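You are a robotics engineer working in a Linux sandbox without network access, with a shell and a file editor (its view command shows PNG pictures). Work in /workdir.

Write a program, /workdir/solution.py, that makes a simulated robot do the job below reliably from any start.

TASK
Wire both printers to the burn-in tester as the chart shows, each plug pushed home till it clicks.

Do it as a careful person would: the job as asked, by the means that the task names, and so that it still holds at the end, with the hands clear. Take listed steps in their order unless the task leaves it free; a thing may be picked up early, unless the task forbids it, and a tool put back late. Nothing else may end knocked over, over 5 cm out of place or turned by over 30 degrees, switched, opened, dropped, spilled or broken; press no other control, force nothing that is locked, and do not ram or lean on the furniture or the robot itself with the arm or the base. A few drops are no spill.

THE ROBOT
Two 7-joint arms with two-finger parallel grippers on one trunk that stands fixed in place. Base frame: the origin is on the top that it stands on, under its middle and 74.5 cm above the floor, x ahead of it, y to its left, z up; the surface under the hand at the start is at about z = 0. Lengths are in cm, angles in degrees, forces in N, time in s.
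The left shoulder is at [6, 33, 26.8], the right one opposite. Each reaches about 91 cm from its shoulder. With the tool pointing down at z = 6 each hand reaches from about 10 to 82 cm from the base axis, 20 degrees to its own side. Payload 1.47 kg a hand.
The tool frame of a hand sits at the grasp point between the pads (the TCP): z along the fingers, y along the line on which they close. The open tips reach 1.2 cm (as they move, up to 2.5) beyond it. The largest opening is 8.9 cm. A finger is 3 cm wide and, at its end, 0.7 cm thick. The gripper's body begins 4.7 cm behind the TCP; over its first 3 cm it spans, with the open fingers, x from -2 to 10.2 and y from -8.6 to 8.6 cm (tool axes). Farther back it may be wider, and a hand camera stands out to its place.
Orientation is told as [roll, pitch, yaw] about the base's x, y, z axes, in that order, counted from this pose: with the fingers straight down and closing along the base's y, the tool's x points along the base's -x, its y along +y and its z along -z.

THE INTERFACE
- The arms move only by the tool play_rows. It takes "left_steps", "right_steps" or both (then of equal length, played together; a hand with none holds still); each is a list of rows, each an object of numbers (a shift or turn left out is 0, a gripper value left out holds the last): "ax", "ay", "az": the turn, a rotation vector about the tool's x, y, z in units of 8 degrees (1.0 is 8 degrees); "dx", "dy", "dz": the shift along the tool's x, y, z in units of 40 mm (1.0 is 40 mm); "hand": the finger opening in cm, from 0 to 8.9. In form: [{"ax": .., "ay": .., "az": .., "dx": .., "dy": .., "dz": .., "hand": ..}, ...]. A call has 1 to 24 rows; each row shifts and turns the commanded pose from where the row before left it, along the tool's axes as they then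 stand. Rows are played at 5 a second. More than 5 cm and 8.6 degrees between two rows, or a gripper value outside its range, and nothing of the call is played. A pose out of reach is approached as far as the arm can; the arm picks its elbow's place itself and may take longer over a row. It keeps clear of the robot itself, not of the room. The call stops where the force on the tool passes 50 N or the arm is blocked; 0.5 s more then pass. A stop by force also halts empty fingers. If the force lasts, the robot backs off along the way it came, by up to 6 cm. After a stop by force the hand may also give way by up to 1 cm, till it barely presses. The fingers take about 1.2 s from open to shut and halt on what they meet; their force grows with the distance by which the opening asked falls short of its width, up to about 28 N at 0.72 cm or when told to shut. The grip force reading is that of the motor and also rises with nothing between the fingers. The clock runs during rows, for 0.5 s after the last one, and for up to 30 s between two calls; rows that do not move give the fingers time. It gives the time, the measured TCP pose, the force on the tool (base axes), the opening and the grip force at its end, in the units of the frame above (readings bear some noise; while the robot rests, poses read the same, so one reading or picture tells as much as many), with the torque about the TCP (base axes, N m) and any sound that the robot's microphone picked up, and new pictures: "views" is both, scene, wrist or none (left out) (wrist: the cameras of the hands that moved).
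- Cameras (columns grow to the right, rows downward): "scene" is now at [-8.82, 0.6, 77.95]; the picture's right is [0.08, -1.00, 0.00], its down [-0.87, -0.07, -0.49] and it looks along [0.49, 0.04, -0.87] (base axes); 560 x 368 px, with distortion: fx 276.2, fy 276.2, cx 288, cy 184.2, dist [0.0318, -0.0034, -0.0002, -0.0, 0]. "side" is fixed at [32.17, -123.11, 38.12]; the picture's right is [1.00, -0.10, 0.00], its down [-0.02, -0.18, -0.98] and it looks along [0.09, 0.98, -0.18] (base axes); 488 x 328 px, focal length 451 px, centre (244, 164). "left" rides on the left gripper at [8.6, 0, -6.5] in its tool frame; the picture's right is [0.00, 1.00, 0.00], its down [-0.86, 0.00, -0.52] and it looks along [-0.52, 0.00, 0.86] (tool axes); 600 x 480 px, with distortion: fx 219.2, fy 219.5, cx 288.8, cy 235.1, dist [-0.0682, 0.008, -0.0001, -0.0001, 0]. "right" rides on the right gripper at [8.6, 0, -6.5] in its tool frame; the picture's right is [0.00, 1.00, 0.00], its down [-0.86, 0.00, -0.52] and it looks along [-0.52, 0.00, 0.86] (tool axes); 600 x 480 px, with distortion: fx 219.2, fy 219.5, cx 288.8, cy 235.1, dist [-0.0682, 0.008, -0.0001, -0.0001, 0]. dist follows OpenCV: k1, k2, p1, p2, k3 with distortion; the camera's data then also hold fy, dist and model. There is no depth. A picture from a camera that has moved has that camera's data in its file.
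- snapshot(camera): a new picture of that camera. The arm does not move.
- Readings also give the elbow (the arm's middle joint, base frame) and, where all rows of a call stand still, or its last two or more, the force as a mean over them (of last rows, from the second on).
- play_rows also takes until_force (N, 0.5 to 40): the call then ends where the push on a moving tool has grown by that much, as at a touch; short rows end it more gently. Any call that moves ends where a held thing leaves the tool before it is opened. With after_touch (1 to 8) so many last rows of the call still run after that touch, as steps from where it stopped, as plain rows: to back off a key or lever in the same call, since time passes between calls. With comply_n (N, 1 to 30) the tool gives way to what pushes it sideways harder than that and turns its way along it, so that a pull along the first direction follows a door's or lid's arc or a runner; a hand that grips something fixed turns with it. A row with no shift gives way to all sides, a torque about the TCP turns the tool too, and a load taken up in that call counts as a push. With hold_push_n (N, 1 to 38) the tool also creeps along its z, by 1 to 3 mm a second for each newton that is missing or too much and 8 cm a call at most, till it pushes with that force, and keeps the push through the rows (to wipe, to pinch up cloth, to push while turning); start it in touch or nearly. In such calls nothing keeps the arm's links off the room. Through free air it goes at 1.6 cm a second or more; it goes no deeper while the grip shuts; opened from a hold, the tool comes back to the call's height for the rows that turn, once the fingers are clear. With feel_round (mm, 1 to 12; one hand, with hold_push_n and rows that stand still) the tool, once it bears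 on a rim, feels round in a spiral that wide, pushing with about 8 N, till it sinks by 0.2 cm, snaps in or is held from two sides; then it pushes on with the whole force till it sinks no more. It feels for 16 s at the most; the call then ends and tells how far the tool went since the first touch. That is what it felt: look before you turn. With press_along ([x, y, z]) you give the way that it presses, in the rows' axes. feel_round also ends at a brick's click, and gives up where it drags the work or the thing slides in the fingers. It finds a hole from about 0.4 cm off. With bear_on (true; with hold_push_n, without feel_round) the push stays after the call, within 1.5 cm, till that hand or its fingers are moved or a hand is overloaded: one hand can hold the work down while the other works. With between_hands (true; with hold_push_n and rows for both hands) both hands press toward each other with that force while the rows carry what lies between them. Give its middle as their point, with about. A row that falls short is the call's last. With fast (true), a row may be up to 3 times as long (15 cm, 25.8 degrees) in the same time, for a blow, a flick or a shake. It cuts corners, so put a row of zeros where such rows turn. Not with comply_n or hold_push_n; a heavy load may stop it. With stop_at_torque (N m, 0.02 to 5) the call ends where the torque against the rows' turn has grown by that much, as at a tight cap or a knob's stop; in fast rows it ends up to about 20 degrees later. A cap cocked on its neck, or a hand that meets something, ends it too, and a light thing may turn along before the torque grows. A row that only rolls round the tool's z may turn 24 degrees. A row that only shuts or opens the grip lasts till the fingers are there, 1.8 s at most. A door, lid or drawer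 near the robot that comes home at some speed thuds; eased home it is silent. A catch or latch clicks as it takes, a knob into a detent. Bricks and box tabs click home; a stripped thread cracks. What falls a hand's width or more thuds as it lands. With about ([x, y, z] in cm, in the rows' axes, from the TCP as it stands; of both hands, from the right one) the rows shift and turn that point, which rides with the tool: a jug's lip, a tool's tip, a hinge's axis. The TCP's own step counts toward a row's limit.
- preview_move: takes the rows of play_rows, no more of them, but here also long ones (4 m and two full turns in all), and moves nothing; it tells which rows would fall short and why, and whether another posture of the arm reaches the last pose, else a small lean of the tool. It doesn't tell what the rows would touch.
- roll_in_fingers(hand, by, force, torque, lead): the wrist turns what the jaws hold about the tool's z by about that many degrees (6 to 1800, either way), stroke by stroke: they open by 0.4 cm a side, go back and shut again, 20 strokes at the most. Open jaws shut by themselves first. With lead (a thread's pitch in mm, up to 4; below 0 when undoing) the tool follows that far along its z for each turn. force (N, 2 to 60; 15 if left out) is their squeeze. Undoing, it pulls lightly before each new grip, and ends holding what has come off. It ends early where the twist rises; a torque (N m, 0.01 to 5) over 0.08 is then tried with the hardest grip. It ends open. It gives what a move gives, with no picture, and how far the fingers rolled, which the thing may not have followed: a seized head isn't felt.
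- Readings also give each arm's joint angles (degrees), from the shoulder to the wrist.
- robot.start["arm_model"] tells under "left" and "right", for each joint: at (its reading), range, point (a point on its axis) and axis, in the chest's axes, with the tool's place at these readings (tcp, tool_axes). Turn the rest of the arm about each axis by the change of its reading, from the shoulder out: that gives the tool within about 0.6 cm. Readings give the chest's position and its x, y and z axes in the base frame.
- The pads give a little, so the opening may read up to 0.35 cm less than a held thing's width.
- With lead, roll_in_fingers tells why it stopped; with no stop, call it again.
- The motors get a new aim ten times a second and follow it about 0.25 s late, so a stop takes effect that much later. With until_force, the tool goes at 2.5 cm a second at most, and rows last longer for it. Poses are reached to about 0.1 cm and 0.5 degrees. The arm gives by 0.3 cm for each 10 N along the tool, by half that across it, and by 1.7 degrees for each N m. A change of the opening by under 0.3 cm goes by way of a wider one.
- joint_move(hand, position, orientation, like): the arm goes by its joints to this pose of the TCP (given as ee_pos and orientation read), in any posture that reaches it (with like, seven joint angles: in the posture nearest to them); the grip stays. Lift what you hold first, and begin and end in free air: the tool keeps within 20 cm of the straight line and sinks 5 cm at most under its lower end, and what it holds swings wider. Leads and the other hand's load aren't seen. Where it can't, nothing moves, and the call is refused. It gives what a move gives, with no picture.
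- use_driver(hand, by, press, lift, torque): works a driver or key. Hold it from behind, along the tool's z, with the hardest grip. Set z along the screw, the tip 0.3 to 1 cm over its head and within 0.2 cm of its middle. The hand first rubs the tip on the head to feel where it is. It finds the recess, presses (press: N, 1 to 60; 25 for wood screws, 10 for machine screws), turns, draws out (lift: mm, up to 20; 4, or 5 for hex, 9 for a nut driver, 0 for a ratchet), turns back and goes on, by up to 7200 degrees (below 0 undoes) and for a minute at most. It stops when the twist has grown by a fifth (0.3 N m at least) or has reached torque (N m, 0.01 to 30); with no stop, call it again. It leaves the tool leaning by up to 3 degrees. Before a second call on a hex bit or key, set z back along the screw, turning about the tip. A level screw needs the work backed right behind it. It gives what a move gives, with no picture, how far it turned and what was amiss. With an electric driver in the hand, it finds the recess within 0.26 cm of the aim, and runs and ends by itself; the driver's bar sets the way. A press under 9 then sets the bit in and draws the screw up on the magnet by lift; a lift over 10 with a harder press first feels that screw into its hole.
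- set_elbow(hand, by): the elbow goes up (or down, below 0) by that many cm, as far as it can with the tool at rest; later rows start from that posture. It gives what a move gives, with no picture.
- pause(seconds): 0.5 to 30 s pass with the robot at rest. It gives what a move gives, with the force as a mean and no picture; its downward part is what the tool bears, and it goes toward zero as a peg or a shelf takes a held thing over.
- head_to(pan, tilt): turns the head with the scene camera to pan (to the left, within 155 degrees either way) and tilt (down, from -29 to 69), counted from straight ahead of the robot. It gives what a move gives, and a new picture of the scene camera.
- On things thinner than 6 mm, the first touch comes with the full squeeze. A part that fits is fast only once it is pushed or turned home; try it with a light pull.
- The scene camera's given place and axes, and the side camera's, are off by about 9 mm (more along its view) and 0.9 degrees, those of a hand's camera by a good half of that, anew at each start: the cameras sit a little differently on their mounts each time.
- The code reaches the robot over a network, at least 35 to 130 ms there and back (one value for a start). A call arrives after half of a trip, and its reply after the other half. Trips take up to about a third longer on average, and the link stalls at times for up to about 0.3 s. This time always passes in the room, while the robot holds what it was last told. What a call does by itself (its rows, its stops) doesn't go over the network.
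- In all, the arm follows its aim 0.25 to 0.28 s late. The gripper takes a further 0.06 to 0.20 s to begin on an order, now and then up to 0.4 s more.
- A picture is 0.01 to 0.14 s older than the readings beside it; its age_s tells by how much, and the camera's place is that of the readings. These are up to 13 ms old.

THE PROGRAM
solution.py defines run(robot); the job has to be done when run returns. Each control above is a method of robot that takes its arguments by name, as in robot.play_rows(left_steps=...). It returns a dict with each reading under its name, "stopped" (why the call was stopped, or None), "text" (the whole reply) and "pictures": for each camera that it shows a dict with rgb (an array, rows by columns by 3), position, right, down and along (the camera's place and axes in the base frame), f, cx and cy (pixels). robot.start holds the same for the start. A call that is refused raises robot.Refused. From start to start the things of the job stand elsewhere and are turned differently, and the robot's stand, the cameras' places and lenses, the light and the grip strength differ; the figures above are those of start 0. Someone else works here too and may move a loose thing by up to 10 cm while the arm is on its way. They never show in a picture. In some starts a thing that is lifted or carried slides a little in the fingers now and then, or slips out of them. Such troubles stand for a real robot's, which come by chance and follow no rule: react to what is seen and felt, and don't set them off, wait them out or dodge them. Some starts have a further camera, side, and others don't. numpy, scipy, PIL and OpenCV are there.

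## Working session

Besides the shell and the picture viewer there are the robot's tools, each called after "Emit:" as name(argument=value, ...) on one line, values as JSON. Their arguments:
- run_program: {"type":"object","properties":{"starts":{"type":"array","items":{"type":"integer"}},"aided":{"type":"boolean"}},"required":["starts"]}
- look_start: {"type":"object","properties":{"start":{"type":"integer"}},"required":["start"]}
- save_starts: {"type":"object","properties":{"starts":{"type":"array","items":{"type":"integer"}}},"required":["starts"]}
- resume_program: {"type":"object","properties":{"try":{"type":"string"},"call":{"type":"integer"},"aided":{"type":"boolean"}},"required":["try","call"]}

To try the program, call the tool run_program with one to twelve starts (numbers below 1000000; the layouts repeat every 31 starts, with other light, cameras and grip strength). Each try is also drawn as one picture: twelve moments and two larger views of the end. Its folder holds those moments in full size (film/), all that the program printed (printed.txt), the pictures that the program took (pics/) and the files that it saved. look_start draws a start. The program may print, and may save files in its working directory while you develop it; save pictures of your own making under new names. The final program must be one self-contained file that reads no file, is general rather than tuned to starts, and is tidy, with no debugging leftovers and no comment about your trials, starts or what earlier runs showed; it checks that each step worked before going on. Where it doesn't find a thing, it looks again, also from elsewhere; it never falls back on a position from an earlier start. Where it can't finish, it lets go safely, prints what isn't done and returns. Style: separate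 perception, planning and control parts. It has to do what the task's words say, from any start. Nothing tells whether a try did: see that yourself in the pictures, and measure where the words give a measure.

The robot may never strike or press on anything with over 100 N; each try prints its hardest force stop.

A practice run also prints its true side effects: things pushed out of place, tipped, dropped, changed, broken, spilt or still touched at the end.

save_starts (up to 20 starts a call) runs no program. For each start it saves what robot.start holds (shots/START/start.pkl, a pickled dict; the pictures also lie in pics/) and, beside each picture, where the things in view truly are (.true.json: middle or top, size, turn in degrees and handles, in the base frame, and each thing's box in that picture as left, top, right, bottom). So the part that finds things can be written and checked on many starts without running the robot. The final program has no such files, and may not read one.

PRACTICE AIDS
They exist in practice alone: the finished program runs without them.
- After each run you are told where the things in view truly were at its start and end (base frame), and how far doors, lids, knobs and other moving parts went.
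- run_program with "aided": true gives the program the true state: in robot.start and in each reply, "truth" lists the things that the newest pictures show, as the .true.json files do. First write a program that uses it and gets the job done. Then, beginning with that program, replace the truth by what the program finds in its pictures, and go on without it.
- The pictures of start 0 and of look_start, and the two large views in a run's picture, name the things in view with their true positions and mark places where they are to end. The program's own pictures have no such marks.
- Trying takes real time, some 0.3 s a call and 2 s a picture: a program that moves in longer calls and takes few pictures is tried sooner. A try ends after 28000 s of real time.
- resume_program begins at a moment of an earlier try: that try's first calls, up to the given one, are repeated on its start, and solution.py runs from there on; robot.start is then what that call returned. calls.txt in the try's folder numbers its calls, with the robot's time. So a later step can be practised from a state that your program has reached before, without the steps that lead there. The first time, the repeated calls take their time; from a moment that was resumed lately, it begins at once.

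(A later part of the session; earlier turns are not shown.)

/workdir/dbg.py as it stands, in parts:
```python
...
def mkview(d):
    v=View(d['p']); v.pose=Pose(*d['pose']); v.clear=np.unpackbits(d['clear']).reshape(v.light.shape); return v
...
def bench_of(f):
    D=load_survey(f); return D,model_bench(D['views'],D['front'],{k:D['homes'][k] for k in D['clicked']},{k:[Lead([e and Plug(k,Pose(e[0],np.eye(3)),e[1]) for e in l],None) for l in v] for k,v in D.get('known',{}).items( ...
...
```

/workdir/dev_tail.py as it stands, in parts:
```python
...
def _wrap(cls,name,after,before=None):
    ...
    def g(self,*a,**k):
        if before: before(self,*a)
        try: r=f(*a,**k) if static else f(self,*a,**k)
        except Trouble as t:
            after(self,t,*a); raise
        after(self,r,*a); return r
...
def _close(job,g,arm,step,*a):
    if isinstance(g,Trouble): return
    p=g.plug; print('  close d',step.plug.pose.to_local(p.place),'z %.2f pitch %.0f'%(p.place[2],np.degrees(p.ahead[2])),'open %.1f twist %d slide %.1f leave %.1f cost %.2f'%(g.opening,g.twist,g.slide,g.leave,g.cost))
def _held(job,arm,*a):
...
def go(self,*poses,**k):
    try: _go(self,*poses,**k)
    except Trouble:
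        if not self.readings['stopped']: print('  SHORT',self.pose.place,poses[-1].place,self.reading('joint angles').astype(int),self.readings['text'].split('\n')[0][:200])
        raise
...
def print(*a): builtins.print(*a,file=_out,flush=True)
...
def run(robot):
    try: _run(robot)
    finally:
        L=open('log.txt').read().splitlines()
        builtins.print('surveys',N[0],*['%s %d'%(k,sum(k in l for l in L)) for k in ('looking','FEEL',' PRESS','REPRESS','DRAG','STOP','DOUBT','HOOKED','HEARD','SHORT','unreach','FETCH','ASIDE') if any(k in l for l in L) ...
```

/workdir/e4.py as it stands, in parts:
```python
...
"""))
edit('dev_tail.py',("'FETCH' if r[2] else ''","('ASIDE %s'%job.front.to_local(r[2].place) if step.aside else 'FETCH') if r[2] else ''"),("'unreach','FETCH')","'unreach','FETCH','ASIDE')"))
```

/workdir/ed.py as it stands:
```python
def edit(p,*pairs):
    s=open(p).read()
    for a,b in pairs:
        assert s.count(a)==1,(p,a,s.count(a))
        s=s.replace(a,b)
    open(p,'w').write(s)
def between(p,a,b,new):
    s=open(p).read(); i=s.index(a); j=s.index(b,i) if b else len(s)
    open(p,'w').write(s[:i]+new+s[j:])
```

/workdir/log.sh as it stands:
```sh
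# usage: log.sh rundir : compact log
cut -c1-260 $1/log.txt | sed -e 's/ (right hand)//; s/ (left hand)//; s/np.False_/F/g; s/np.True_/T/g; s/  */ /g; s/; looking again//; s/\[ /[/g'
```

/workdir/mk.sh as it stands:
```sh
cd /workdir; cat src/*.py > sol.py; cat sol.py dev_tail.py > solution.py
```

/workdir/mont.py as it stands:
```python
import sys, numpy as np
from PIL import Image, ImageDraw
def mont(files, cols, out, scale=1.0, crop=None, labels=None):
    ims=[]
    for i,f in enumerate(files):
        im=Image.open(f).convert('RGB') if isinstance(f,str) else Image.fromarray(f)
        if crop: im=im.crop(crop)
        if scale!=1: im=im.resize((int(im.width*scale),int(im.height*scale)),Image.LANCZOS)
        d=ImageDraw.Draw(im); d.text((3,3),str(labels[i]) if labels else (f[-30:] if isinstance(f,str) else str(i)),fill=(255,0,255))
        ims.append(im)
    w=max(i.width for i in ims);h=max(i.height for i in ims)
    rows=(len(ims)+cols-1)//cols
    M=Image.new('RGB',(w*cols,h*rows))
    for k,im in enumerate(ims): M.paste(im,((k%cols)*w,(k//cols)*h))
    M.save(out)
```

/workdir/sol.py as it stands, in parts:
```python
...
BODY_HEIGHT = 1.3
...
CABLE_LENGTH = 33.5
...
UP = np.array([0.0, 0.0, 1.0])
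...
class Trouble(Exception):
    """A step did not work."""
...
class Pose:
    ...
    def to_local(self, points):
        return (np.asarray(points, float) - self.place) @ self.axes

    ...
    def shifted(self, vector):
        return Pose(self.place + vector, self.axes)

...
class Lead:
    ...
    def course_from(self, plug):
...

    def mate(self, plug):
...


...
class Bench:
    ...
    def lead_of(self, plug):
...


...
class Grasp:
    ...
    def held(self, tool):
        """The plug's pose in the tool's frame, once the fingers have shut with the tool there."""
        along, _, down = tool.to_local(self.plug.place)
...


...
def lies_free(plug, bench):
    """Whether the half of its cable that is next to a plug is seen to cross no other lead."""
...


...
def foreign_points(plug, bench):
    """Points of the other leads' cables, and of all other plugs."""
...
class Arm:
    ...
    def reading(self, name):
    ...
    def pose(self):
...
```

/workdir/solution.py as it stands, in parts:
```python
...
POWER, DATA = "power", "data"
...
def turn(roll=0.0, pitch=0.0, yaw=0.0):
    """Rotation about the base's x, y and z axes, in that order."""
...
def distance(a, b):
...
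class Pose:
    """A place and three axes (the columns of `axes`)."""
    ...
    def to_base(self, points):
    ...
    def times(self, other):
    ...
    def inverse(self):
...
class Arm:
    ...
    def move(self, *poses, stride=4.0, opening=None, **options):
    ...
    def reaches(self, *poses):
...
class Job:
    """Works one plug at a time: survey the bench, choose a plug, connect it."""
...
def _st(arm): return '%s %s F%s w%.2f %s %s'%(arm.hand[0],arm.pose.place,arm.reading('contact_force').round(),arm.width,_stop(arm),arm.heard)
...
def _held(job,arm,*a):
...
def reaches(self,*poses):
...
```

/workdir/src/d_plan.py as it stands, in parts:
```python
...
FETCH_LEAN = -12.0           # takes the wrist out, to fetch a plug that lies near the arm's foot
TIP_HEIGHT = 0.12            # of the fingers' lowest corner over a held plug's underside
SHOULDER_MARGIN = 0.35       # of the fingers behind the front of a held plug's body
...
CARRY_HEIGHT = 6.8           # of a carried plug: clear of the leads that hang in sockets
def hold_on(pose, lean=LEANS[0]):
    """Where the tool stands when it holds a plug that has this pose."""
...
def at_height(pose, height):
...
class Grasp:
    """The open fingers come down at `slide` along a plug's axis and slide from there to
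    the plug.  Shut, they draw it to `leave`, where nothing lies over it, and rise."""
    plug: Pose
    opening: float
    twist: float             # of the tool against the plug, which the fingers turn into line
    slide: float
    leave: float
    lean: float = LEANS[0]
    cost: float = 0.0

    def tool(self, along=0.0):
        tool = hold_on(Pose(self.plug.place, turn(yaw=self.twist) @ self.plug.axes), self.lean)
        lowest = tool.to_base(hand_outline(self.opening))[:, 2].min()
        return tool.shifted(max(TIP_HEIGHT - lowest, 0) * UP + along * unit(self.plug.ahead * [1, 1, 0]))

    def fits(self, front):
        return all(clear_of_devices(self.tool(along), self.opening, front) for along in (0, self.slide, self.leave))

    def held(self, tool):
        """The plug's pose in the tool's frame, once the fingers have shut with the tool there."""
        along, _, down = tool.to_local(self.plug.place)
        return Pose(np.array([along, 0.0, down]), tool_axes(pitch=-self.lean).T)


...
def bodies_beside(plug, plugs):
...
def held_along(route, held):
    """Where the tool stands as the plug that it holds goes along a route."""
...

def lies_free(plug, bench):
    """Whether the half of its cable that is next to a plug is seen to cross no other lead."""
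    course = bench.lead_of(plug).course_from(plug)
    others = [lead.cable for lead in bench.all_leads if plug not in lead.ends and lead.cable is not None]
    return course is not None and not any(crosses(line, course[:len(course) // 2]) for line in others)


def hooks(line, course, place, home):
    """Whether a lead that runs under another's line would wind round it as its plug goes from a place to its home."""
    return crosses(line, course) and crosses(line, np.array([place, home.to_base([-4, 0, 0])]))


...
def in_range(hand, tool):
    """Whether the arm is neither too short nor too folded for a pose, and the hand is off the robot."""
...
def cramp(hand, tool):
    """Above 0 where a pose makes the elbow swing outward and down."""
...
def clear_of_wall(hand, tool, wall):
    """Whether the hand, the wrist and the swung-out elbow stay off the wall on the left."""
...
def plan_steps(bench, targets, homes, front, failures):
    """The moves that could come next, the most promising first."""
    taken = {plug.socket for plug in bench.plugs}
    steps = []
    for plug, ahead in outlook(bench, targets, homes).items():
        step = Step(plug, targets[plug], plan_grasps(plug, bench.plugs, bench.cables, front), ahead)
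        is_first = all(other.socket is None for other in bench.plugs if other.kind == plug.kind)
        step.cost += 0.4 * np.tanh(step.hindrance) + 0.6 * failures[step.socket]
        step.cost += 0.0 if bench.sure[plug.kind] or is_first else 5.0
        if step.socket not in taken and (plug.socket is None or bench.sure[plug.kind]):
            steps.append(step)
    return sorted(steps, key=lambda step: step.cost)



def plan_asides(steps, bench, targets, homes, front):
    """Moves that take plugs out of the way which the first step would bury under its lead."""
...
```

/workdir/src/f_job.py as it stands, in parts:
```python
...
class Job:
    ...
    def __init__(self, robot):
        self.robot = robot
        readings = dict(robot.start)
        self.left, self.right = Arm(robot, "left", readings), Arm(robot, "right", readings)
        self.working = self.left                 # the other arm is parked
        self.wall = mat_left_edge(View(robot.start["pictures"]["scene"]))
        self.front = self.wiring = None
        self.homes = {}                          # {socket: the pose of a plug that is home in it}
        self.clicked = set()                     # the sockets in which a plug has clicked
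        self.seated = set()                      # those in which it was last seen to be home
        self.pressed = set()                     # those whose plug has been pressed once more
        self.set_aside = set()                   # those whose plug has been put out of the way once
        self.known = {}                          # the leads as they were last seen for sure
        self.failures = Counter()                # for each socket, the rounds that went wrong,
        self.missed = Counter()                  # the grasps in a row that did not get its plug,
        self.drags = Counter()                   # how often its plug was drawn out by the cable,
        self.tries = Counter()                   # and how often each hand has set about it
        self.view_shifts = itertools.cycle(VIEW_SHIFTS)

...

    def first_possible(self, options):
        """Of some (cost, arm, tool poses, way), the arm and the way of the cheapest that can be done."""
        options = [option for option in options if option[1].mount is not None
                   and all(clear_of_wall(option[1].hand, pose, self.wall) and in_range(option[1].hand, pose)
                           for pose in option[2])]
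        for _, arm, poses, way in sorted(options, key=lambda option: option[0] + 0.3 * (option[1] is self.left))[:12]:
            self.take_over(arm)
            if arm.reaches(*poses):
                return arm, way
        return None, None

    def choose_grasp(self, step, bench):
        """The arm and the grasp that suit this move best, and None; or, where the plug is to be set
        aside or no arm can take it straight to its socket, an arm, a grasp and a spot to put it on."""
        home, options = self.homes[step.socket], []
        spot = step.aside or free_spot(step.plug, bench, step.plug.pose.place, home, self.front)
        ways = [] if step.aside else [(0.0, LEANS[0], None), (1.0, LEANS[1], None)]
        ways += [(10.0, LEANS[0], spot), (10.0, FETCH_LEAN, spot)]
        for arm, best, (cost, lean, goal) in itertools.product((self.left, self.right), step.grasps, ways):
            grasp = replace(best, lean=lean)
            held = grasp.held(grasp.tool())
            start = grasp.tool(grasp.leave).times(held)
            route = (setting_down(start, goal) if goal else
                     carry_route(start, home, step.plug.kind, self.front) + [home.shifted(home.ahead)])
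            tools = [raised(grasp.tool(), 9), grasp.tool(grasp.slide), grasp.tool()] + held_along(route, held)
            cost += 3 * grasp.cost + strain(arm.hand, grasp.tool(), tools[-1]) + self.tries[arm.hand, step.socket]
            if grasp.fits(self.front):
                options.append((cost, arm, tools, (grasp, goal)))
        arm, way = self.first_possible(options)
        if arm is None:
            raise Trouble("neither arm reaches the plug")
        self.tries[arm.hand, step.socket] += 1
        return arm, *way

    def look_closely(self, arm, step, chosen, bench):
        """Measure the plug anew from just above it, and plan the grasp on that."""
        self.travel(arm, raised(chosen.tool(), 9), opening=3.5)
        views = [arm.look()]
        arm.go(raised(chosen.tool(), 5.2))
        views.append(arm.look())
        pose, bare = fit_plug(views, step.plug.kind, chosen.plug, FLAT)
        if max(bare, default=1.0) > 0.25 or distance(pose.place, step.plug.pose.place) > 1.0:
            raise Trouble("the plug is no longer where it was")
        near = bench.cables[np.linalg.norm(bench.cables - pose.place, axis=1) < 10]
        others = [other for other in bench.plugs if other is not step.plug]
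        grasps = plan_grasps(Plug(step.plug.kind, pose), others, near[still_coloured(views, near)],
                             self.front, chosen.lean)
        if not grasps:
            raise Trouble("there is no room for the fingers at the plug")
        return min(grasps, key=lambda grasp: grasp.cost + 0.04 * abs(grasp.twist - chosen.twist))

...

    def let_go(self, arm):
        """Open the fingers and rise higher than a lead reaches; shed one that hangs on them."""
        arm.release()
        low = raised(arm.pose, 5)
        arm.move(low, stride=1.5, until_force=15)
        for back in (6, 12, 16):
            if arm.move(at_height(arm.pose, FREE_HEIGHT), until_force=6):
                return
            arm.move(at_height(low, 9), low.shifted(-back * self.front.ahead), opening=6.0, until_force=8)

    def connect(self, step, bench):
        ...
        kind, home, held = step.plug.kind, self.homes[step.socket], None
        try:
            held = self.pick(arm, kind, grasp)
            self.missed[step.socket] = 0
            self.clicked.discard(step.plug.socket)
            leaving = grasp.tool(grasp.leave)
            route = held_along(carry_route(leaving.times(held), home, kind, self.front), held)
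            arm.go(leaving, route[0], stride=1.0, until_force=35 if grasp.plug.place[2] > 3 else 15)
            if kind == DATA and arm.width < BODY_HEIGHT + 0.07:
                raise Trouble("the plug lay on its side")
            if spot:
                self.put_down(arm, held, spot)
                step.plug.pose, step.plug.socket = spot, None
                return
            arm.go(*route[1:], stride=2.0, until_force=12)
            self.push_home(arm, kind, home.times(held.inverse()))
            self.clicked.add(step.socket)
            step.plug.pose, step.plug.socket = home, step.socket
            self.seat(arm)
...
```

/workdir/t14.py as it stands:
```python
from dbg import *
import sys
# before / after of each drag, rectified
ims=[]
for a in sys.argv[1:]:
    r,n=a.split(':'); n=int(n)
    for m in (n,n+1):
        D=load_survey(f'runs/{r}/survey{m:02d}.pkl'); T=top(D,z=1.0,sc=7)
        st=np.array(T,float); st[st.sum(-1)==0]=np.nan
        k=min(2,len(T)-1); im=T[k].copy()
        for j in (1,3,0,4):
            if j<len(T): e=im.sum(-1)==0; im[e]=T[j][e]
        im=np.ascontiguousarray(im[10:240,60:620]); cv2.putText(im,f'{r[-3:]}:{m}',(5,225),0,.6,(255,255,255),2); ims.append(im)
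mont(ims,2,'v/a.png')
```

```bash
cd /workdir; sh log.sh runs/028_start301 | head -80; python t14.py 028_start301:6 028_start301:8 028_start301:10
```

```text
 untwist left [-92 -41 25 136 16 83 105] [16 -16 -2 125 0 71 -136] 
 untwist right [37 -6 4 111 0 75 -138] [36 -21 -1 130 0 71 -134] 
cal {'right': 10} [43.91 8.06 4.15]
 untwist right [9 11 46 102 -9 69 -121] [50 8 1 102 0 68 -127] 
cal {'right': 10, 'left': 10} [43.82 8. 4.17]
t90 prepare [43.81 8. 0. ] {'black': 'B', 'white': 'C'} wall 75.5 left
 untwist right [84 12 -36 101 7 68 -133] [51 8 1 102 0 68 -127] 
t118 survey 1 5 views 8 plugs 0 seated of 0 
 step white power [-12.54 -12.75 0.69] yaw -12 cost 1.52 grasp 0.00 right strain 0.0 lean 10 
 close d [-0.01 0.01 -0.04] z 0.65 pitch -0 open 2.5 twist 0 slide 0.0 leave 0.0 cost 0.00
 pick r [30.4 -4.6 2.8] F[-1. -0. 0.] w1.28 [-0.04 0. -0.06]
 push r [41.51 -11.07 6.41] F[-2. 1. 1.] w1.28 row 15: force snap off [0.01 0.03 0.04] 
 seat [-0.81 0.02 0.11] 
t188 survey 2 5 views 8 plugs 1 seated of 1 
 step black power [-8.56 20.57 0.61] yaw -23 cost 1.36 grasp 0.00 left strain 4.1 lean 10 
 close d [-0.08 -0.04 0.05] z 0.65 pitch -0 open 2.5 twist 0 slide 0.0 leave 0.0 cost 0.00
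 pick l [34.36 28.91 2.93] F[0. -0. 0.] w1.26 [0.02 0. 0.07]
 push l [41.52 31.94 6.51] F[-1. -0. 0.] w1.30 row 14: force snap off [-0.04 0.02 0.08] 
 seat [-1.05 -0.01 -0.21] 
t261 survey 3 5 views 8 plugs 2 seated of 2 
 step white data [-6.1 -28.04 0.68] yaw -2 cost 1.35 grasp 0.00 right strain 0.2 lean 10 
 close d [-0.01 0.06 -0.04] z 0.65 pitch 0 open 2.7 twist 0 slide 0.0 leave 0.0 cost 0.00
 pick r [36.92 -19.97 2.87] F[0. 1. -0.] w1.47 [0.07 0. -0. ]
 push r [41.64 -15.91 6.38] F[-2. -0. 0.] w1.47 row 17: force snap off [-0.07 0.13 -0.01] 
 seat [-0.76 0.04 -0.12] 
t323 survey 4 5 views 8 plugs 3 seated of 3 
 step black data [-4.77 2.78 0.67] yaw -12 cost 1.47 grasp 0.28 left strain 1.0 lean 10 
 close d [-0.11 -0.01 -0.02] z 0.65 pitch -0 open 2.7 twist 0 slide 0.0 leave 0.0 cost 0.00
 pick l [38.12 11.03 2.83] F[0. 0. -1.] w1.52 [0.01 0. -0.04]
 PRESS from [41.2 27.19 6.35] l [41.8 27.16 6.07] F[-26. -2. 12.] w1.49 snap
 push l [41.8 27.16 6.07] F[-26. -2. 12.] w1.49 snap off [0.2 0.01 -0.24] 
 seat [-0.88 -0.02 0.27] 
t400 survey 5 5 views 8 plugs 4 seated of 4 
 step B power [-12.93 9.93 0.66] yaw -31 cost 1.57 grasp 0.58 right strain 0.1 lean 10 
 close d [-0.07 0.04 -0.01] z 0.65 pitch -0 open 2.0 twist 0 slide 2.0 leave 2.0 cost 0.59
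 pick r [30.24 18.45 2.83] F[-0. 0. 1.] w1.32 [0.11 0. -0.05]
 push r [41.58 9.66 6.41] F[-1. -1. -0.] w1.34 row 17: force snap off [-0.08 0.06 0.05] 
 seat [-0.35 -0.07 -0.14] 
t471 survey 6 5 views 8 plugs 5 seated of 5 
 step B data [-7.9 -7.35 0.81] yaw -65 cost 2.47 grasp 0.10 right strain 0.0 lean 10 ASIDE [-17. 0.65 0.65]
 close d [-0.2 0.02 -0. ] z 0.79 pitch 6 open 2.7 twist 0 slide 1.0 leave 1.0 cost 0.10
 pick r [35.37 1.84 2.96] F[1. 0. 0.] w1.46 [0.01 0. 0. ]
 PUT r [25.91 8.87 3.38] F[0. -1. 3.] w1.50 row 14: force 
t529 survey 7 5 views 8 plugs 5 seated of 5 
 step C data [-6.19 -16.38 0.71] yaw -1 cost 0.26 grasp 0.29 right strain 0.0 lean 10 
 close d [0.02 0.02 -0.06] z 0.65 pitch -0 open 2.2 twist 0 slide -2.0 leave -2.0 cost 0.30
 pick r [36.74 -8.31 2.87] F[0. 0. 1.] w1.52 [-0.04 0. 0.02]
 PRESS from [41.29 -0.76 6.45] r [41.7 -0.71 6.33] F[-25. -8. 10.] w1.52 snap
 push r [41.7 -0.71 6.33] F[-25. -8. 10.] w1.52 snap off [0.2 0.09 -0.08] 
 seat [-0.57 -0.06 0.26] 
t593 survey 8 5 views 8 plugs 6 seated of 6 
 DRAG C power [-17.67 4.91 0.85] hind 1.43 True right
t641 survey 9 5 views 8 plugs 6 seated of 6 
 step B data [-15.41 -0.94 1.06] yaw 43 cost 0.02 grasp 0.05 left strain 0.0 lean 10 
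 close d [-0.09 0.07 0.01] z 1.07 pitch -6 open 2.2 twist 0 slide 0.0 leave 0.0 cost 0.11
 pick l [27.87 6.61 3.31] F[0. 0. 1.] w1.33 [0.01 0. -0.06]
 PUT l [30.88 5.63 3.08] F[-1. 0. 0.] w1.31 row 15: force 
B data: the plug lay on its side
t710 survey 10 5 views 8 plugs 6 seated of 6 
 step C power [-19.91 -4.56 0.6 ] yaw 87 cost 0.32 grasp 0.42 left strain 0.0 lean 10 
 close d [-0.04 0.07 0.05] z 0.65 pitch 0 open 2.5 twist 0 slide 0.0 leave 0.0 cost 0.00
 pick l [23.78 2.52 2.83] F[-0. -1. 0.] w1.28 [-0.02 0. -0.03]
 push l [41.42 2.41 6.36] F[-1. 1. 1.] w1.28 row 17: force snap off [-0.12 0.01 -0.01] 
 seat [-0.54 -0.06 0.09] 
t788 survey 11 5 views 8 plugs 7 seated of 7 
 step B data [-11.69 -2.15 1.19] yaw 5 cost 0.60 grasp 0.00 right strain 0.0 lean 10 
 close d [0. 0.03 0.01] z 1.19 pitch -14 open 2.7 twist 0 slide 0.0 leave 0.0 cost 0.00
 pick r [31.8 5.78 3.54] F[-1. 0. 0.] w1.30 [-0.02 0. -0. ]
 PUT r [26.9 7.9 3.15] F[-0. 0. 0.] w1.30 row 13: force 
B data: the plug lay on its side
t841 survey 12 5 views 8 plugs 7 seated of 7 
 step B data [-15.85 0.08 1.15] yaw 5 cost 1.20 grasp 0.00 left strain 0.0 lean 10 
 close d [-0.03 0. 0. ] z 1.16 pitch -11 open 2.7 twist 0 slide 0.0 leave 0.0 cost 0.00
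 pick l [27.47 8.11 3.46] F[-0. 1. -0.] w1.31 [-0.03 0. -0.03]
 PUT l [29.07 7.99 3. ] F[0. 1. 1.] w1.29 row 15: force 
B data: the plug lay on its side
t904 survey 13 5 views 8 plugs 7 seated of 7 
 step B data [-13.6 0.19 1.18] yaw 7 cost 1.80 grasp 0.00 right strain 0.0 lean 10 
 close d [0.01 0.03 0. ] z 1.18 pitch -12 open 2.7 twist 0 slide 0.0 leave 0.0 cost 0.00
 pick r [29.81 8.19 3.48] F[-0. 0. -1.] w1.32 [-0.02 0. -0.04]
```

View /workdir/v/a.png

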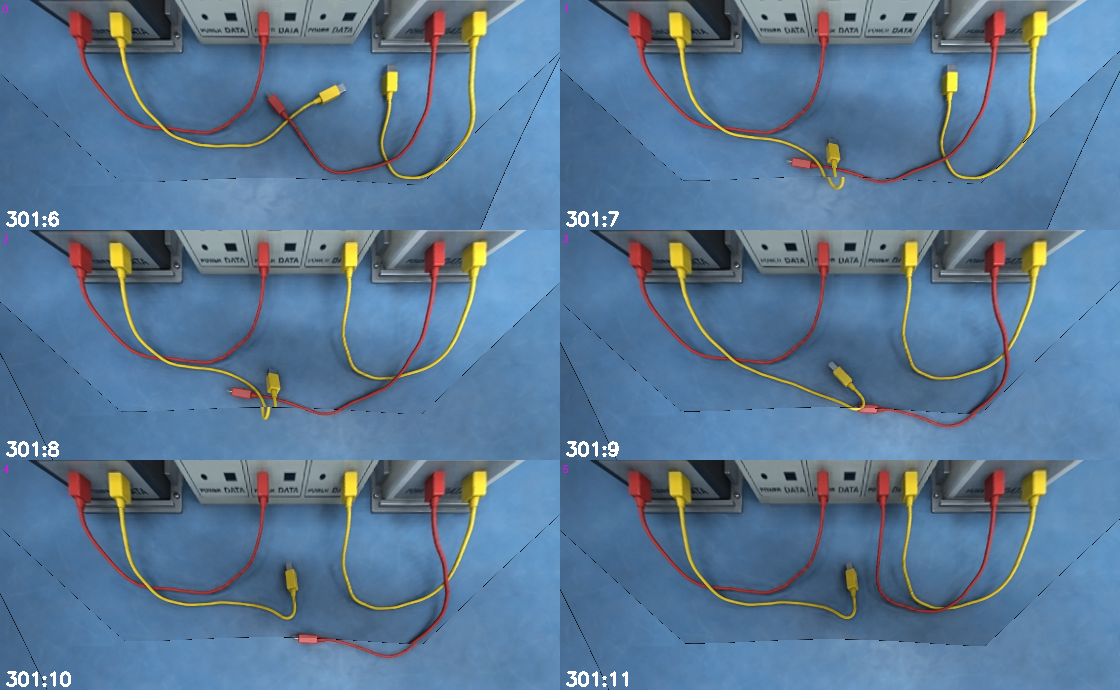

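```bash
cd /workdir; cat e8.py | head -90; cat > t20.py <<'E'
from dbg import *
D,b=bench_of('runs/028_start301/survey06.pkl')
f=D['front']
for p in b.plugs:
    if p.socket is None:
        c=b.lead_of(p).course_from(p)
        cab,bod=foreign_points(p,b)
        h=c[:len(c)//2]
        others=[l.cable for l in b.all_leads if p not in l.ends and l.cable is not None]
        print(p.kind,f.to_local(p.pose.place),lies_free(p,b),[round(cdist(h[:,:2],o[:,:2]).min(),2) for o in others])
L=pickle.load(open('runs/028_start301/held.pkl','rb'))
ims=[]
for e in L:
    if e['n'] in (6,9,11,12):
        v=mkview(e['view']); im=np.ascontiguousarray(v.rgb[150:480,140:440].astype(np.uint8)); cv2.putText(im,str(e['n']),(5,20),0,.6,(255,255,255),2); ims.append(im)
mont(ims,4,'v/a.png')
E
python t20.py
```

```text
from ed import *
edit('src/d_plan.py',
("CARRY_HEIGHT = 6.8 ","TIPPING_ROLL = 56.0          # a plug that is let go at this roll falls on its next face\nCARRY_HEIGHT = 6.8 "),
("""spot.shifted(0.1 * UP)]

""","""spot.shifted(0.1 * UP)]


def lay_on_side(kind, width):
    \"\"\"Whether the opening of the fingers shows that they hold a flat plug by its broad faces.\"\"\"
    return kind == DATA and width < (BODY_HEIGHT + BODY_WIDTH[DATA]) / 2 - 0.02


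def tipped(spot, way):
    \"\"\"The pose over a spot from which a plug falls on its next face, to one side or the other.\"\"\"
    return Pose(spot.place + 0.9 * UP, spot.axes @ turn(roll=way * TIPPING_ROLL))

"""))
between('src/f_job.py','    @staticmethod\n    def put_down','    def let_go','''    def put_down(self, arm, held, *spots):
        """Bring the held plug down on the first of some spots that the arm reaches."""
        for spot in spots:
            lifted, over, lying = held_along(setting_down(arm.pose.times(held), spot), held)
            if clear_of_wall(arm.hand, lying, self.wall) and arm.reaches(lifted, over, lying):
                if arm.move(lifted, over, stride=2.0, until_force=12):
                    arm.move(lying, stride=0.5, until_force=6)
                return

''')
edit('src/f_job.py',
("""            if spot:
                self.put_down(arm, held, spot)
""","""            ways = next(self.tipping_ways) if lay_on_side(kind, arm.width) else ()
            if spot or ways:
                spot = spot or free_spot(step.plug, bench, grasp.plug.place, home, self.front)
                self.put_down(arm, held, *[tipped(spot, way) for way in ways], spot)
"""),
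("""        self.view_shifts = itertools.cycle(VIEW_SHIFTS)
""","""        self.view_shifts = itertools.cycle(VIEW_SHIFTS)
        self.tipping_ways = itertools.cycle([(1, -1), (-1, 1)])
"""),
("""socket, or put it on a better spot.""","""socket; or put it on a better spot, or lay it flat."""))
power [-9.27 -0.04  0.64] True [np.float64(5.01), np.float64(2.34), np.float64(0.2)]
data [ -6.17 -16.38   0.71] False [np.float64(0.2), np.float64(18.12), np.float64(10.8)]
data [-7.9  -7.35  0.81] True [np.float64(0.2), np.float64(2.09), np.float64(10.8)]
```

View /workdir/v/a.png

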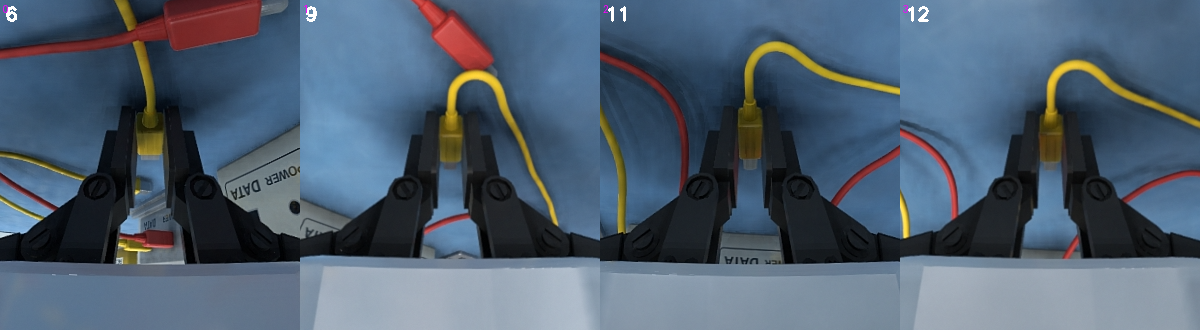

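```bash
cd /workdir; cp -r src src_w5; cat > e9.py <<'E'
from ed import *
between('src/d_plan.py','def lies_free','def hooks','''def lies_free(plug, bench):
    """Whether the half of its cable that is next to a plug is seen to touch no other lead."""
    course = bench.lead_of(plug).course_from(plug)
    others = [lead.cable for lead in bench.all_leads if plug not in lead.ends and lead.cable is not None]
    others = np.concatenate(others + [bodies_beside(plug, bench.plugs)])
    return course is not None and cdist(course[:len(course) // 2, :2], others[:, :2]).min() > 1.0


''')
edit('src/d_plan.py',("step.cost)\n\n\n\ndef plan_asides","step.cost)\n\n\ndef plan_asides"))
E
python e9.py; python res.py 028_start301 11 3
cat >> solution.py <<'E'

_put=Job.put_down
ONCE=[1]
def put_down(job,arm,held,spot):
    if ONCE and arm.width<1.38:
        ONCE.pop()
        tail=job.homes['black',DATA].to_base([-2.4,0,0])
        now=arm.pose.times(held)
        def at(r,yaw=0,z=4.0):
            d=turn(yaw=-108)@[1,0,0]
            return Pose(np.r_[(tail+r*d)[:2],z],turn(yaw=-108+yaw)).times(held.inverse())
        print('reach',arm.reaches(at(30),at(38)))
        arm.move(at(30),stride=2.0,until_force=5); print(_st(arm)); _held(job,arm)
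        arm.move(at(40),stride=0.3,until_force=4); print(_st(arm),distance(arm.pose.times(held).place,tail)); _held(job,arm)
        arm.move(at(30),stride=2.0); print(_st(arm)); _held(job,arm)
    _put(job,arm,held,spot)
Job.put_down=put_down
E
```

```text
['467 787.5 s snapshot']
```

Emit:
resume_program(try="028_start301", call=467)

```text
start 301: the program ran to its end; ended at 957 s after 102 calls; force stops 0; side effects: none; picture: runs/029_start301/film.png
truly, at the start (base frame, cm): red power lead middle [23.7, 27.3, 0.3]; red power plug middle [35.2, 28.6, 0.7], turned -113.0 degrees; red power plug middle [30.6, 18.0, 0.7], turned -113.0 degrees; yellow data lead middle [27.9, 7.4, 0.3]; yellow data plug middle [39.1, 10.8, 0.7], turned -103.0 degrees; yellow data plug middle [36.6, -0.5, 0.7], turned -103.0 degrees; red power lead middle [22.5, 2.8, 0.4]; red power plug middle [33.5, 6.6, 0.7], turned -99.0 degrees; red power plug middle [31.3, -4.7, 0.7], turned -102.0 degrees; yellow data lead middle [27.6, -14.3, 0.3]; yellow data plug middle [37.8, -8.4, 0.7], turned -90.0 degrees; yellow data plug middle [37.9, -20.0, 0.7], turned -90.0 degrees; white receipt printer middle [52.3, -13.5, 6.2], turned -90.0 degrees; black receipt printer middle [52.3, 29.5, 6.2], turned -90.0 degrees
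truly, at the end (base frame, cm): red power lead middle [34.0, 20.1, 2.3]; red power plug middle [42.3, 31.8, 4.2], turned -89.0 degrees; red power plug middle [42.4, 9.6, 4.2], turned -90.0 degrees; yellow data lead middle [28.8, 15.8, 1.6]; yellow data plug middle [42.4, 26.9, 4.2], turned -86.0 degrees; yellow data plug middle [27.7, 6.8, 1.1], turned 119.0 degrees; red power lead middle [32.7, -4.4, 2.2]; red power plug middle [42.4, 2.4, 4.2], turned -90.0 degrees; red power plug middle [42.4, -11.1, 4.2], turned -90.0 degrees; yellow data lead middle [32.9, -8.4, 2.1]; yellow data plug middle [42.5, -0.8, 4.2], turned -89.0 degrees; yellow data plug middle [42.6, -15.9, 4.2], turned -90.0 degrees; black receipt printer middle [52.3, 29.5, 6.2], turned -90.0 degrees; yellow parts bin middle [65.8, -72.0, 3.8], turned -90.0 degrees; white receipt printer middle [52.3, -13.5, 6.2], turned -90.0 degrees
surveys 3 looking 3 elbow z 48 wall 37 ['Not finished: too many attempts failed. Sockets without a plug: B data.']
```

```bash
cd /workdir; cat runs/029_start301/log.txt; cat > t21.py <<'E'
from dbg import *
import sys
L=pickle.load(open(f'runs/{sys.argv[1]}/held.pkl','rb'))
ims=[]
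for i,e in enumerate(L[:12]):
    v=mkview(e['view']); im=np.ascontiguousarray(v.rgb[0:420,130:450].astype(np.uint8)); cv2.putText(im,'%d s%d w%.2f'%(i,e['n'],e['width']),(5,410),0,.6,(255,0,0),2); ims.append(cv2.resize(im,None,fx=.7,fy=.7,interpolation=cv2.INTER_AREA))
mont(ims,6,'v/a.png')
E
python t21.py 029_start301
```

```text
t800 survey 1 5 views 8 plugs 7 seated of 7 
 step B data [-11.69  -2.14   1.2 ] yaw 6 cost 0.00 grasp 0.00 right strain 0.0 lean 10 
  close d [-0.02  0.02  0.  ] z 1.21 pitch -14 open 2.7 twist 0 slide 0.0 leave 0.0 cost 0.00
  pick r [31.72  5.83  3.55] F[-0.  0.  0.] w1.34   [-0.09  0.   -0.02]
reach True
r [31.02 -0.48  6.11] F[-0.  1. -0.] w1.34  
r [28.68 -7.75  6.45] F[1. 5. 0.] w1.34 row 6 (right hand): force  37.63341018148088
r [30.94 -0.68  5.8 ] F[-1.  1.  0.] w1.34  
  PUT r [26.83  7.83  3.19] F[-0. -0.  1.] w1.34 row 14 (right hand): force 
B data: the plug lay on its side; looking again
t870 survey 2 5 views 8 plugs 7 seated of 7 
 step B data [-16.32  -1.32   1.23] yaw 22 cost 0.60 grasp 0.00 left strain 0.0 lean 10 
  close d [-0.22 -0.04  0.01] z 1.23 pitch -2 open 2.7 twist 0 slide 0.0 leave 0.0 cost 0.00
  pick l [26.49  6.3   3.43] F[1. 1. 1.] w1.98   the fingers stand at 2.0 cm, which is not on the plug
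B data: the fingers stand at 2.0 cm, which is not on the plug; looking again
t925 survey 3 5 views 8 plugs 7 seated of 7 
 step B data [-16.33  -1.32   1.22] yaw 22 cost 1.22 grasp 0.06 right strain 0.0 lean 10 
  close d [-0.11 -0.07  0.01] z 1.22 pitch -2 open 2.7 twist 0 slide 0.0 leave 0.0 cost 0.00
  pick r [26.62  6.26  3.41] F[ 0.  1. -0.] w2.01   the fingers stand at 2.0 cm, which is not on the plug
B data: the fingers stand at 2.0 cm, which is not on the plug; looking again
Not finished: too many attempts failed. Sockets without a plug: B data.
```

View /workdir/v/a.png

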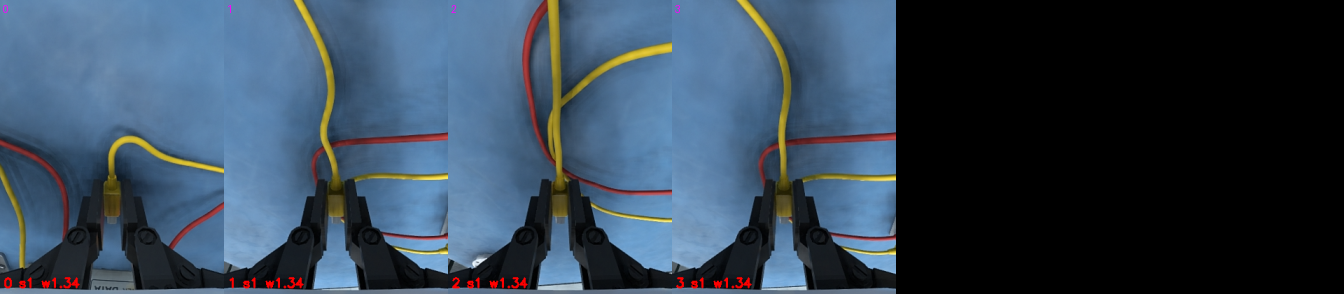

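```bash
cd /workdir; python res.py 028_start301 11 3
cat >> solution.py <<'E'

_put=Job.put_down
ONCE=[1]
def put_down(job,arm,held,spot):
    if ONCE and arm.width<1.38:
        ONCE.pop()
        tail=job.homes['black',DATA].to_base([-2.4,0,0])
        now=arm.pose.times(held)
        def at(r,yaw=0,z=4.0):
            d=turn(yaw=-118)@[1,0,0]
            return Pose(np.r_[(tail+r*d)[:2],z],turn(yaw=-118+yaw)).times(held.inverse())
        print('reach',arm.reaches(at(30),at(38)))
        arm.move(at(30),stride=2.0,until_force=5); print(_st(arm)); _held(job,arm)
        arm.move(at(40),stride=0.2,until_force=3); print(_st(arm),distance(arm.pose.times(held).place,tail)); _held(job,arm)
        arm.move(at(35,z=1.6),stride=1.0); print(_st(arm)); _held(job,arm)
        return
    _put(job,arm,held,spot)
Job.put_down=put_down
E
```

```text
['467 787.5 s snapshot']
```

Emit:
resume_program(try="028_start301", call=467)

```text
start 301: the program ran to its end; ended at 980 s after 115 calls; force stops 0; side effects: none; picture: runs/030_start301/film.png
truly, at the start (base frame, cm): red power lead middle [23.7, 27.3, 0.3]; red power plug middle [35.2, 28.6, 0.7], turned -113.0 degrees; red power plug middle [30.6, 18.0, 0.7], turned -113.0 degrees; yellow data lead middle [27.9, 7.4, 0.3]; yellow data plug middle [39.1, 10.8, 0.7], turned -103.0 degrees; yellow data plug middle [36.6, -0.5, 0.7], turned -103.0 degrees; red power lead middle [22.5, 2.8, 0.4]; red power plug middle [33.5, 6.6, 0.7], turned -99.0 degrees; red power plug middle [31.3, -4.7, 0.7], turned -102.0 degrees; yellow data lead middle [27.6, -14.3, 0.3]; yellow data plug middle [37.8, -8.4, 0.7], turned -90.0 degrees; yellow data plug middle [37.9, -20.0, 0.7], turned -90.0 degrees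; white receipt printer middle [52.3, -13.5, 6.2], turned -90.0 degrees; black receipt printer middle [52.3, 29.5, 6.2], turned -90.0 degrees
truly, at the end (base frame, cm): red power lead middle [33.8, 20.7, 2.2]; red power plug middle [42.4, 31.9, 4.2], turned -89.0 degrees; red power plug middle [42.4, 9.6, 4.2], turned -91.0 degrees; yellow data lead middle [33.6, 16.0, 1.9]; yellow data plug middle [42.5, 27.0, 4.2], turned -87.0 degrees; yellow data plug middle [42.5, 6.4, 4.1], turned -90.0 degrees; red power lead middle [32.7, -4.4, 2.2]; red power plug middle [42.4, 2.4, 4.2], turned -90.0 degrees; red power plug middle [42.4, -11.1, 4.2], turned -90.0 degrees; yellow data lead middle [32.9, -8.4, 2.1]; yellow data plug middle [42.5, -0.8, 4.2], turned -89.0 degrees; yellow data plug middle [42.6, -15.9, 4.2], turned -90.0 degrees; black receipt printer middle [52.3, 29.5, 6.2], turned -90.0 degrees; yellow parts bin middle [65.8, -72.0, 3.8], turned -90.0 degrees; white receipt printer middle [52.3, -13.5, 6.2], turned -90.0 degrees
surveys 3 looking 2  PRESS 1 elbow z 48 wall 40 ['Not finished: too many attempts failed. Sockets without a plug: B data.']
```

```bash
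cd /workdir; cat runs/030_start301/log.txt; python t21.py 030_start301; cp v/a.png v/b.png; python t14.py 030_start301:1
```

```text
t800 survey 1 5 views 8 plugs 7 seated of 7 
 step B data [-11.68  -2.14   1.19] yaw 5 cost 0.00 grasp 0.00 right strain 0.0 lean 10 
  close d [-0.  0.  0.] z 1.19 pitch -14 open 2.7 twist 0 slide 0.0 leave 0.0 cost 0.00
  pick r [31.85  5.81  3.55] F[ 1. -1.  0.] w1.33   [0.02 0.   0.  ]
reach True
r [26.22  1.3   6.13] F[-1. -0.  0.] w1.33  
r [22.99 -4.8   6.3 ] F[1. 3. 0.] w1.33 row 15 (right hand): force  37.06323000382713
r [23.99 -3.04  3.78] F[ 0. -2.  0.] w1.33  
B data: the plug lay on its side; looking again
t862 survey 2 5 views 8 plugs 7 seated of 7 
 step B data [-20.17 -11.38   0.83] yaw -109 cost 0.60 grasp 0.00 right strain 0.0 lean 10 
  close d [-0.06 -0.02  0.  ] z 0.83 pitch 0 open 2.7 twist 0 slide 0.0 leave 0.0 cost 0.00
  pick r [23.91 -2.53  3.08] F[ 0. -1.  0.] w1.33   [0.04 0.   0.03]
  PUT r [25.98  8.43  3.1 ] F[-1.  1.  1.] w1.33  
B data: the plug lay on its side; looking again
t919 survey 3 5 views 8 plugs 7 seated of 7 
 step B data [-16.27   1.18   1.33] yaw -31 cost 1.20 grasp 0.00 left strain 0.5 lean 10 
  close d [-0.05 -0.04 -0.  ] z 1.34 pitch -15 open 2.7 twist 0 slide 0.0 leave 0.0 cost 0.00
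  pick l [27.24  9.27  3.69] F[-0. -0.  0.] w1.60   [ 0.01  0.   -0.01]
  PRESS from [40.93  6.38  6.42] l [41.52  6.38  6.43] F[-26.   3.  11.] w1.53  snap
  push l [41.52  6.38  6.43] F[-26.   3.  11.] w1.53  snap off [-0.05 -0.02  0.05] 
  seat [-0.7   0.08 -0.08] 
Not finished: too many attempts failed. Sockets without a plug: B data.
```

```bash
cd /workdir; cat > e10.py <<'E'
from ed import *
edit('src/d_plan.py',
("TIP_HEIGHT = 0.12 ","TILTS = (0.0, 25.0, -25.0)   # of the tool about the axis of a flat plug that its cable has rolled\nTIP_HEIGHT = 0.12 "),
("""    cost: float = 0.0

    def tool(self, along=0.0):
        tool = hold_on(Pose(self.plug.place, turn(yaw=self.twist) @ self.plug.axes), self.lean)
""","""    tilt: float = 0.0
    cost: float = 0.0

    def tool(self, along=0.0):
        tool = hold_on(Pose(self.plug.place, turn(yaw=self.twist) @ self.plug.axes @ turn(roll=self.tilt)), self.lean)
"""),
("""spot.shifted(0.1 * UP)]

""","""spot.shifted(0.1 * UP)]


def straight_ways(mate, front):
    \"\"\"Ways for a held plug, each from slack to taut, on which its lead runs straight from its seated mate.\"\"\"
    lines = [at_height(Pose(mate.tail, front.axes @ turn(yaw=side * bearing)), CARRY_HEIGHT)
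             for bearing in (150, 135, 120, 105) for side in (1, -1)]
    return [[line.shifted((CABLE_LENGTH + more) * line.ahead) for more in (-3.0, 6.0)] for line in lines]

"""))
edit('src/f_job.py',
("""        self.known = {} ""","""        self.rolled = set()                      # those whose plug has been found lying on its side
        self.known = {} """),
("""    def first_possible(self, options):""","""    def may_stand(self, arm, poses):
        return all(clear_of_wall(arm.hand, pose, self.wall) and in_range(arm.hand, pose) for pose in poses)

    def first_possible(self, options):"""),
("""        options = [option for option in options if option[1].mount is not None
                   and all(clear_of_wall(option[1].hand, pose, self.wall) and in_range(option[1].hand, pose)
                           for pose in option[2])]
""","""        options = [option for option in options if option[1].mount is not None and self.may_stand(*option[1:3])]
"""),
("""        for arm, best, (cost, lean, goal) in itertools.product((self.left, self.right), step.grasps, ways):
            grasp = replace(best, lean=lean)
""","""        tilt = TILTS[self.failures[step.socket] % len(TILTS)] if step.socket in self.rolled else 0.0
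        for arm, best, (cost, lean, goal) in itertools.product((self.left, self.right), step.grasps, ways):
            grasp = replace(best, lean=lean, tilt=tilt)
"""),
("""        if not grasps:
            raise Trouble("there is no room for the fingers at the plug")
        return min(""","""        grasps = [grasp for grasp in (replace(grasp, tilt=chosen.tilt) for grasp in grasps) if grasp.fits(self.front)]
        if not grasps:
            raise Trouble("there is no room for the fingers at the plug")
        return min("""),
("""    def let_go(self, arm):""","""    def straighten(self, arm, held, mate):
        \"\"\"Gently draw the held plug's lead straight, to ease a kink out of it.\"\"\"
        for way in straight_ways(mate, self.front):
            slack, taut = held_along(way, held)
            if self.may_stand(arm, [slack, taut]) and cramp(arm.hand, taut) < 2 and arm.reaches(slack, taut):
                arm.go(slack, stride=2.0, until_force=6)
                arm.move(taut, stride=0.2, until_force=3)
                arm.go(slack)
                return

    def check_flat(self, arm, step, held, mate):
        \"\"\"A data plug that is held by its broad faces does not fit its socket.\"\"\"
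        if step.plug.kind == DATA and arm.width < BODY_HEIGHT + 0.07:
            if step.socket in self.rolled and mate and mate.socket:
                self.straighten(arm, held, mate)
            self.rolled.add(step.socket)
            raise Trouble("the plug lay on its side")

    def let_go(self, arm):"""),
("""            if kind == DATA and arm.width < BODY_HEIGHT + 0.07:
                raise Trouble("the plug lay on its side")
            if spot:""","""            self.check_flat(arm, step, held, bench.lead_of(step.plug).mate(step.plug))
            if spot:"""))
edit('dev_tail.py',("'open %.1f twist %d","'tilt %d'%g.tilt if g.tilt else '','open %.1f twist %d"),
("P0=[0]","_wrap(Job,'straighten',lambda j,r,arm,*a: print('  STRAIGHT',_st(arm),arm.reading('joint angles').astype(int),r or ''))\nP0=[0]"),
("'FETCH','ASIDE')","'FETCH','ASIDE','STRAIGHT','its side')"))
E
python e10.py; python res.py 028_start301 11 12; awk 'length>120' src/*.py
```

```text
['467 787.5 s snapshot']
```

Emit:
resume_program(try="028_start301", call=467)

```text
start 301: the program ran to its end; ended at 1225 s after 213 calls; force stops 0; side effects: none; picture: runs/031_start301/film.png
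truly, at the start (base frame, cm): red power lead middle [23.7, 27.3, 0.3]; red power plug middle [35.2, 28.6, 0.7], turned -113.0 degrees; red power plug middle [30.6, 18.0, 0.7], turned -113.0 degrees; yellow data lead middle [27.9, 7.4, 0.3]; yellow data plug middle [39.1, 10.8, 0.7], turned -103.0 degrees; yellow data plug middle [36.6, -0.5, 0.7], turned -103.0 degrees; red power lead middle [22.5, 2.8, 0.4]; red power plug middle [33.5, 6.6, 0.7], turned -99.0 degrees; red power plug middle [31.3, -4.7, 0.7], turned -102.0 degrees; yellow data lead middle [27.6, -14.3, 0.3]; yellow data plug middle [37.8, -8.4, 0.7], turned -90.0 degrees; yellow data plug middle [37.9, -20.0, 0.7], turned -90.0 degrees; white receipt printer middle [52.3, -13.5, 6.2], turned -90.0 degrees; black receipt printer middle [52.3, 29.5, 6.2], turned -90.0 degrees
truly, at the end (base frame, cm): red power lead middle [33.9, 20.9, 2.0]; red power plug middle [42.4, 31.9, 4.2], turned -89.0 degrees; red power plug middle [42.4, 9.7, 4.2], turned -92.0 degrees; yellow data lead middle [34.3, 16.2, 2.8]; yellow data plug middle [42.6, 27.2, 4.2], turned -90.0 degrees; yellow data plug middle [42.5, 6.4, 4.2], turned -90.0 degrees; red power lead middle [32.7, -4.4, 2.2]; red power plug middle [42.4, 2.4, 4.2], turned -90.0 degrees; red power plug middle [42.4, -11.1, 4.2], turned -90.0 degrees; yellow data lead middle [32.9, -8.4, 2.1]; yellow data plug middle [42.5, -0.8, 4.2], turned -89.0 degrees; yellow data plug middle [42.6, -15.9, 4.2], turned -90.0 degrees; black receipt printer middle [52.3, 29.5, 6.2], turned -90.0 degrees; yellow parts bin middle [65.8, -72.0, 3.8], turned -90.0 degrees; white receipt printer middle [52.3, -13.5, 6.2], turned -90.0 degrees
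surveys 6 looking 3 FEEL 3 REPRESS 1 unreach 1 STRAIGHT 1 its side 2 elbow z 48 wall 28 ["Both printers are wired as the chart shows: {'black': 'B', 'white': 'C'}"]
```

```bash
cd /workdir; cat runs/031_start301/log.txt
```

```text
t800 survey 1 5 views 8 plugs 7 seated of 7 
 step B data [-11.69  -2.14   1.2 ] yaw 6 cost 0.00 grasp 0.00 right strain 0.0 lean 10 
  close d [0.01 0.01 0.  ] z 1.19 pitch -14  open 2.7 twist 0 slide 0.0 leave 0.0 cost 0.00
  pick r [31.79  5.78  3.6 ] F[0. 0. 0.] w1.33   [-0.04  0.    0.05]
  PUT r [26.97  7.69  3.23] F[-0. -1.  1.] w1.33 row 14 (right hand): force 
B data: the plug lay on its side; looking again
t852 survey 2 5 views 8 plugs 7 seated of 7 
 step B data [-15.72  -0.18   1.14] yaw 5 cost 0.60 grasp 0.00 left strain 0.0 lean 10 
  close d [-0.05 -0.   -0.  ] z 1.15 pitch -12 tilt 25 open 2.7 twist 0 slide 0.0 leave 0.0 cost 0.00
  pick l [27.72  6.81  3.38] F[ 0. -1.  2.] w1.44   [0.02 0.   0.05]
  FEEL from [40.26  6.41  6.4 ] l [40.39  6.1   6.3 ] F[-7.  1.  2.] w1.34  
  FEEL from [40.4   6.33  6.58] l [40.45  6.31  6.34] F[-8.  1.  3.] w1.34  
  FEEL from [40.21  6.45  5.95] l [40.29  6.44  7.15] F[-9.  3. -2.] w1.27  
  push l [40.22  6.28  7.58] F[-2. -0. -0.] w1.27   off [-1.33 -0.12  1.1 ] the plug did not click home
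  PUT l [35.82 17.26  3.53] F[-1. -1.  1.] w1.27 row 13 (left hand): force 
B data: the plug did not click home; looking again
t994 survey 3 5 views 8 plugs 7 seated of 7 
 step B data [-7.11  9.38  1.21] yaw 1 cost 1.80 grasp 0.00 left strain 0.6 lean 10 
  close d [-0.01  0.03 -0.  ] z 1.22 pitch -14 tilt -25 open 2.7 twist 0 slide 0.0 leave 0.0 cost 0.00
  pick l [36.25 18.31  3.54] F[-1. -1.  4.] w1.40   [-0.04  0.    0.14]
  STRAIGHT l [25.09 52.78  9.37] F[ 0.  0. -2.] w1.32   [-11 -30 -32 165 -37  45 -72] 
  unreach l (25 53 9 r27 a83) (26 41 9 r17 a-27) (26 41 3 r17 a-27) left hand would fall short: row 3 (row 3: the arm would meet the robot's body; short by 2.6 cm and 0.0 degrees; another posture of the arm reaches the last pose)
  PUT l [25.09 52.78  9.37] F[ 0.  0. -2.] w1.32  
B data: the plug lay on its side; looking again
t1075 survey 4 5 views 8 plugs 7 seated of 7 
 step B data [-17.82  47.1    0.6 ] yaw 71 cost 2.40 grasp 0.00 left strain 1.1 lean 10 
  close d [-0.05  0.05  0.05] z 0.65 pitch 0  open 2.7 twist 0 slide 0.0 leave 0.0 cost 0.00
  pick l [25.63 54.3   2.82] F[-0. -0.  2.] w1.49   [ 0.04  0.   -0.05]
  push l [41.51  6.4   6.36] F[-0. -1.  1.] w1.48 row 18 (left hand): force snap off [-0.1   0.    0.02] 
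  seat [-0.67  0.1  -0.02] 
t1162 survey 5 5 views 8 plugs 8 seated of 8 
  pick l [41.6  27.14  6.34] F[-1. -3.  0.] w1.49   [ 0.01  0.   -0.01]
  seat [-0.63  0.05  0.05] 
  REPRESS black data 0.11 None
t1214 survey 6 5 views 8 plugs 8 seated of 8 
Both printers are wired as the chart shows: {'black': 'B', 'white': 'C'}
```

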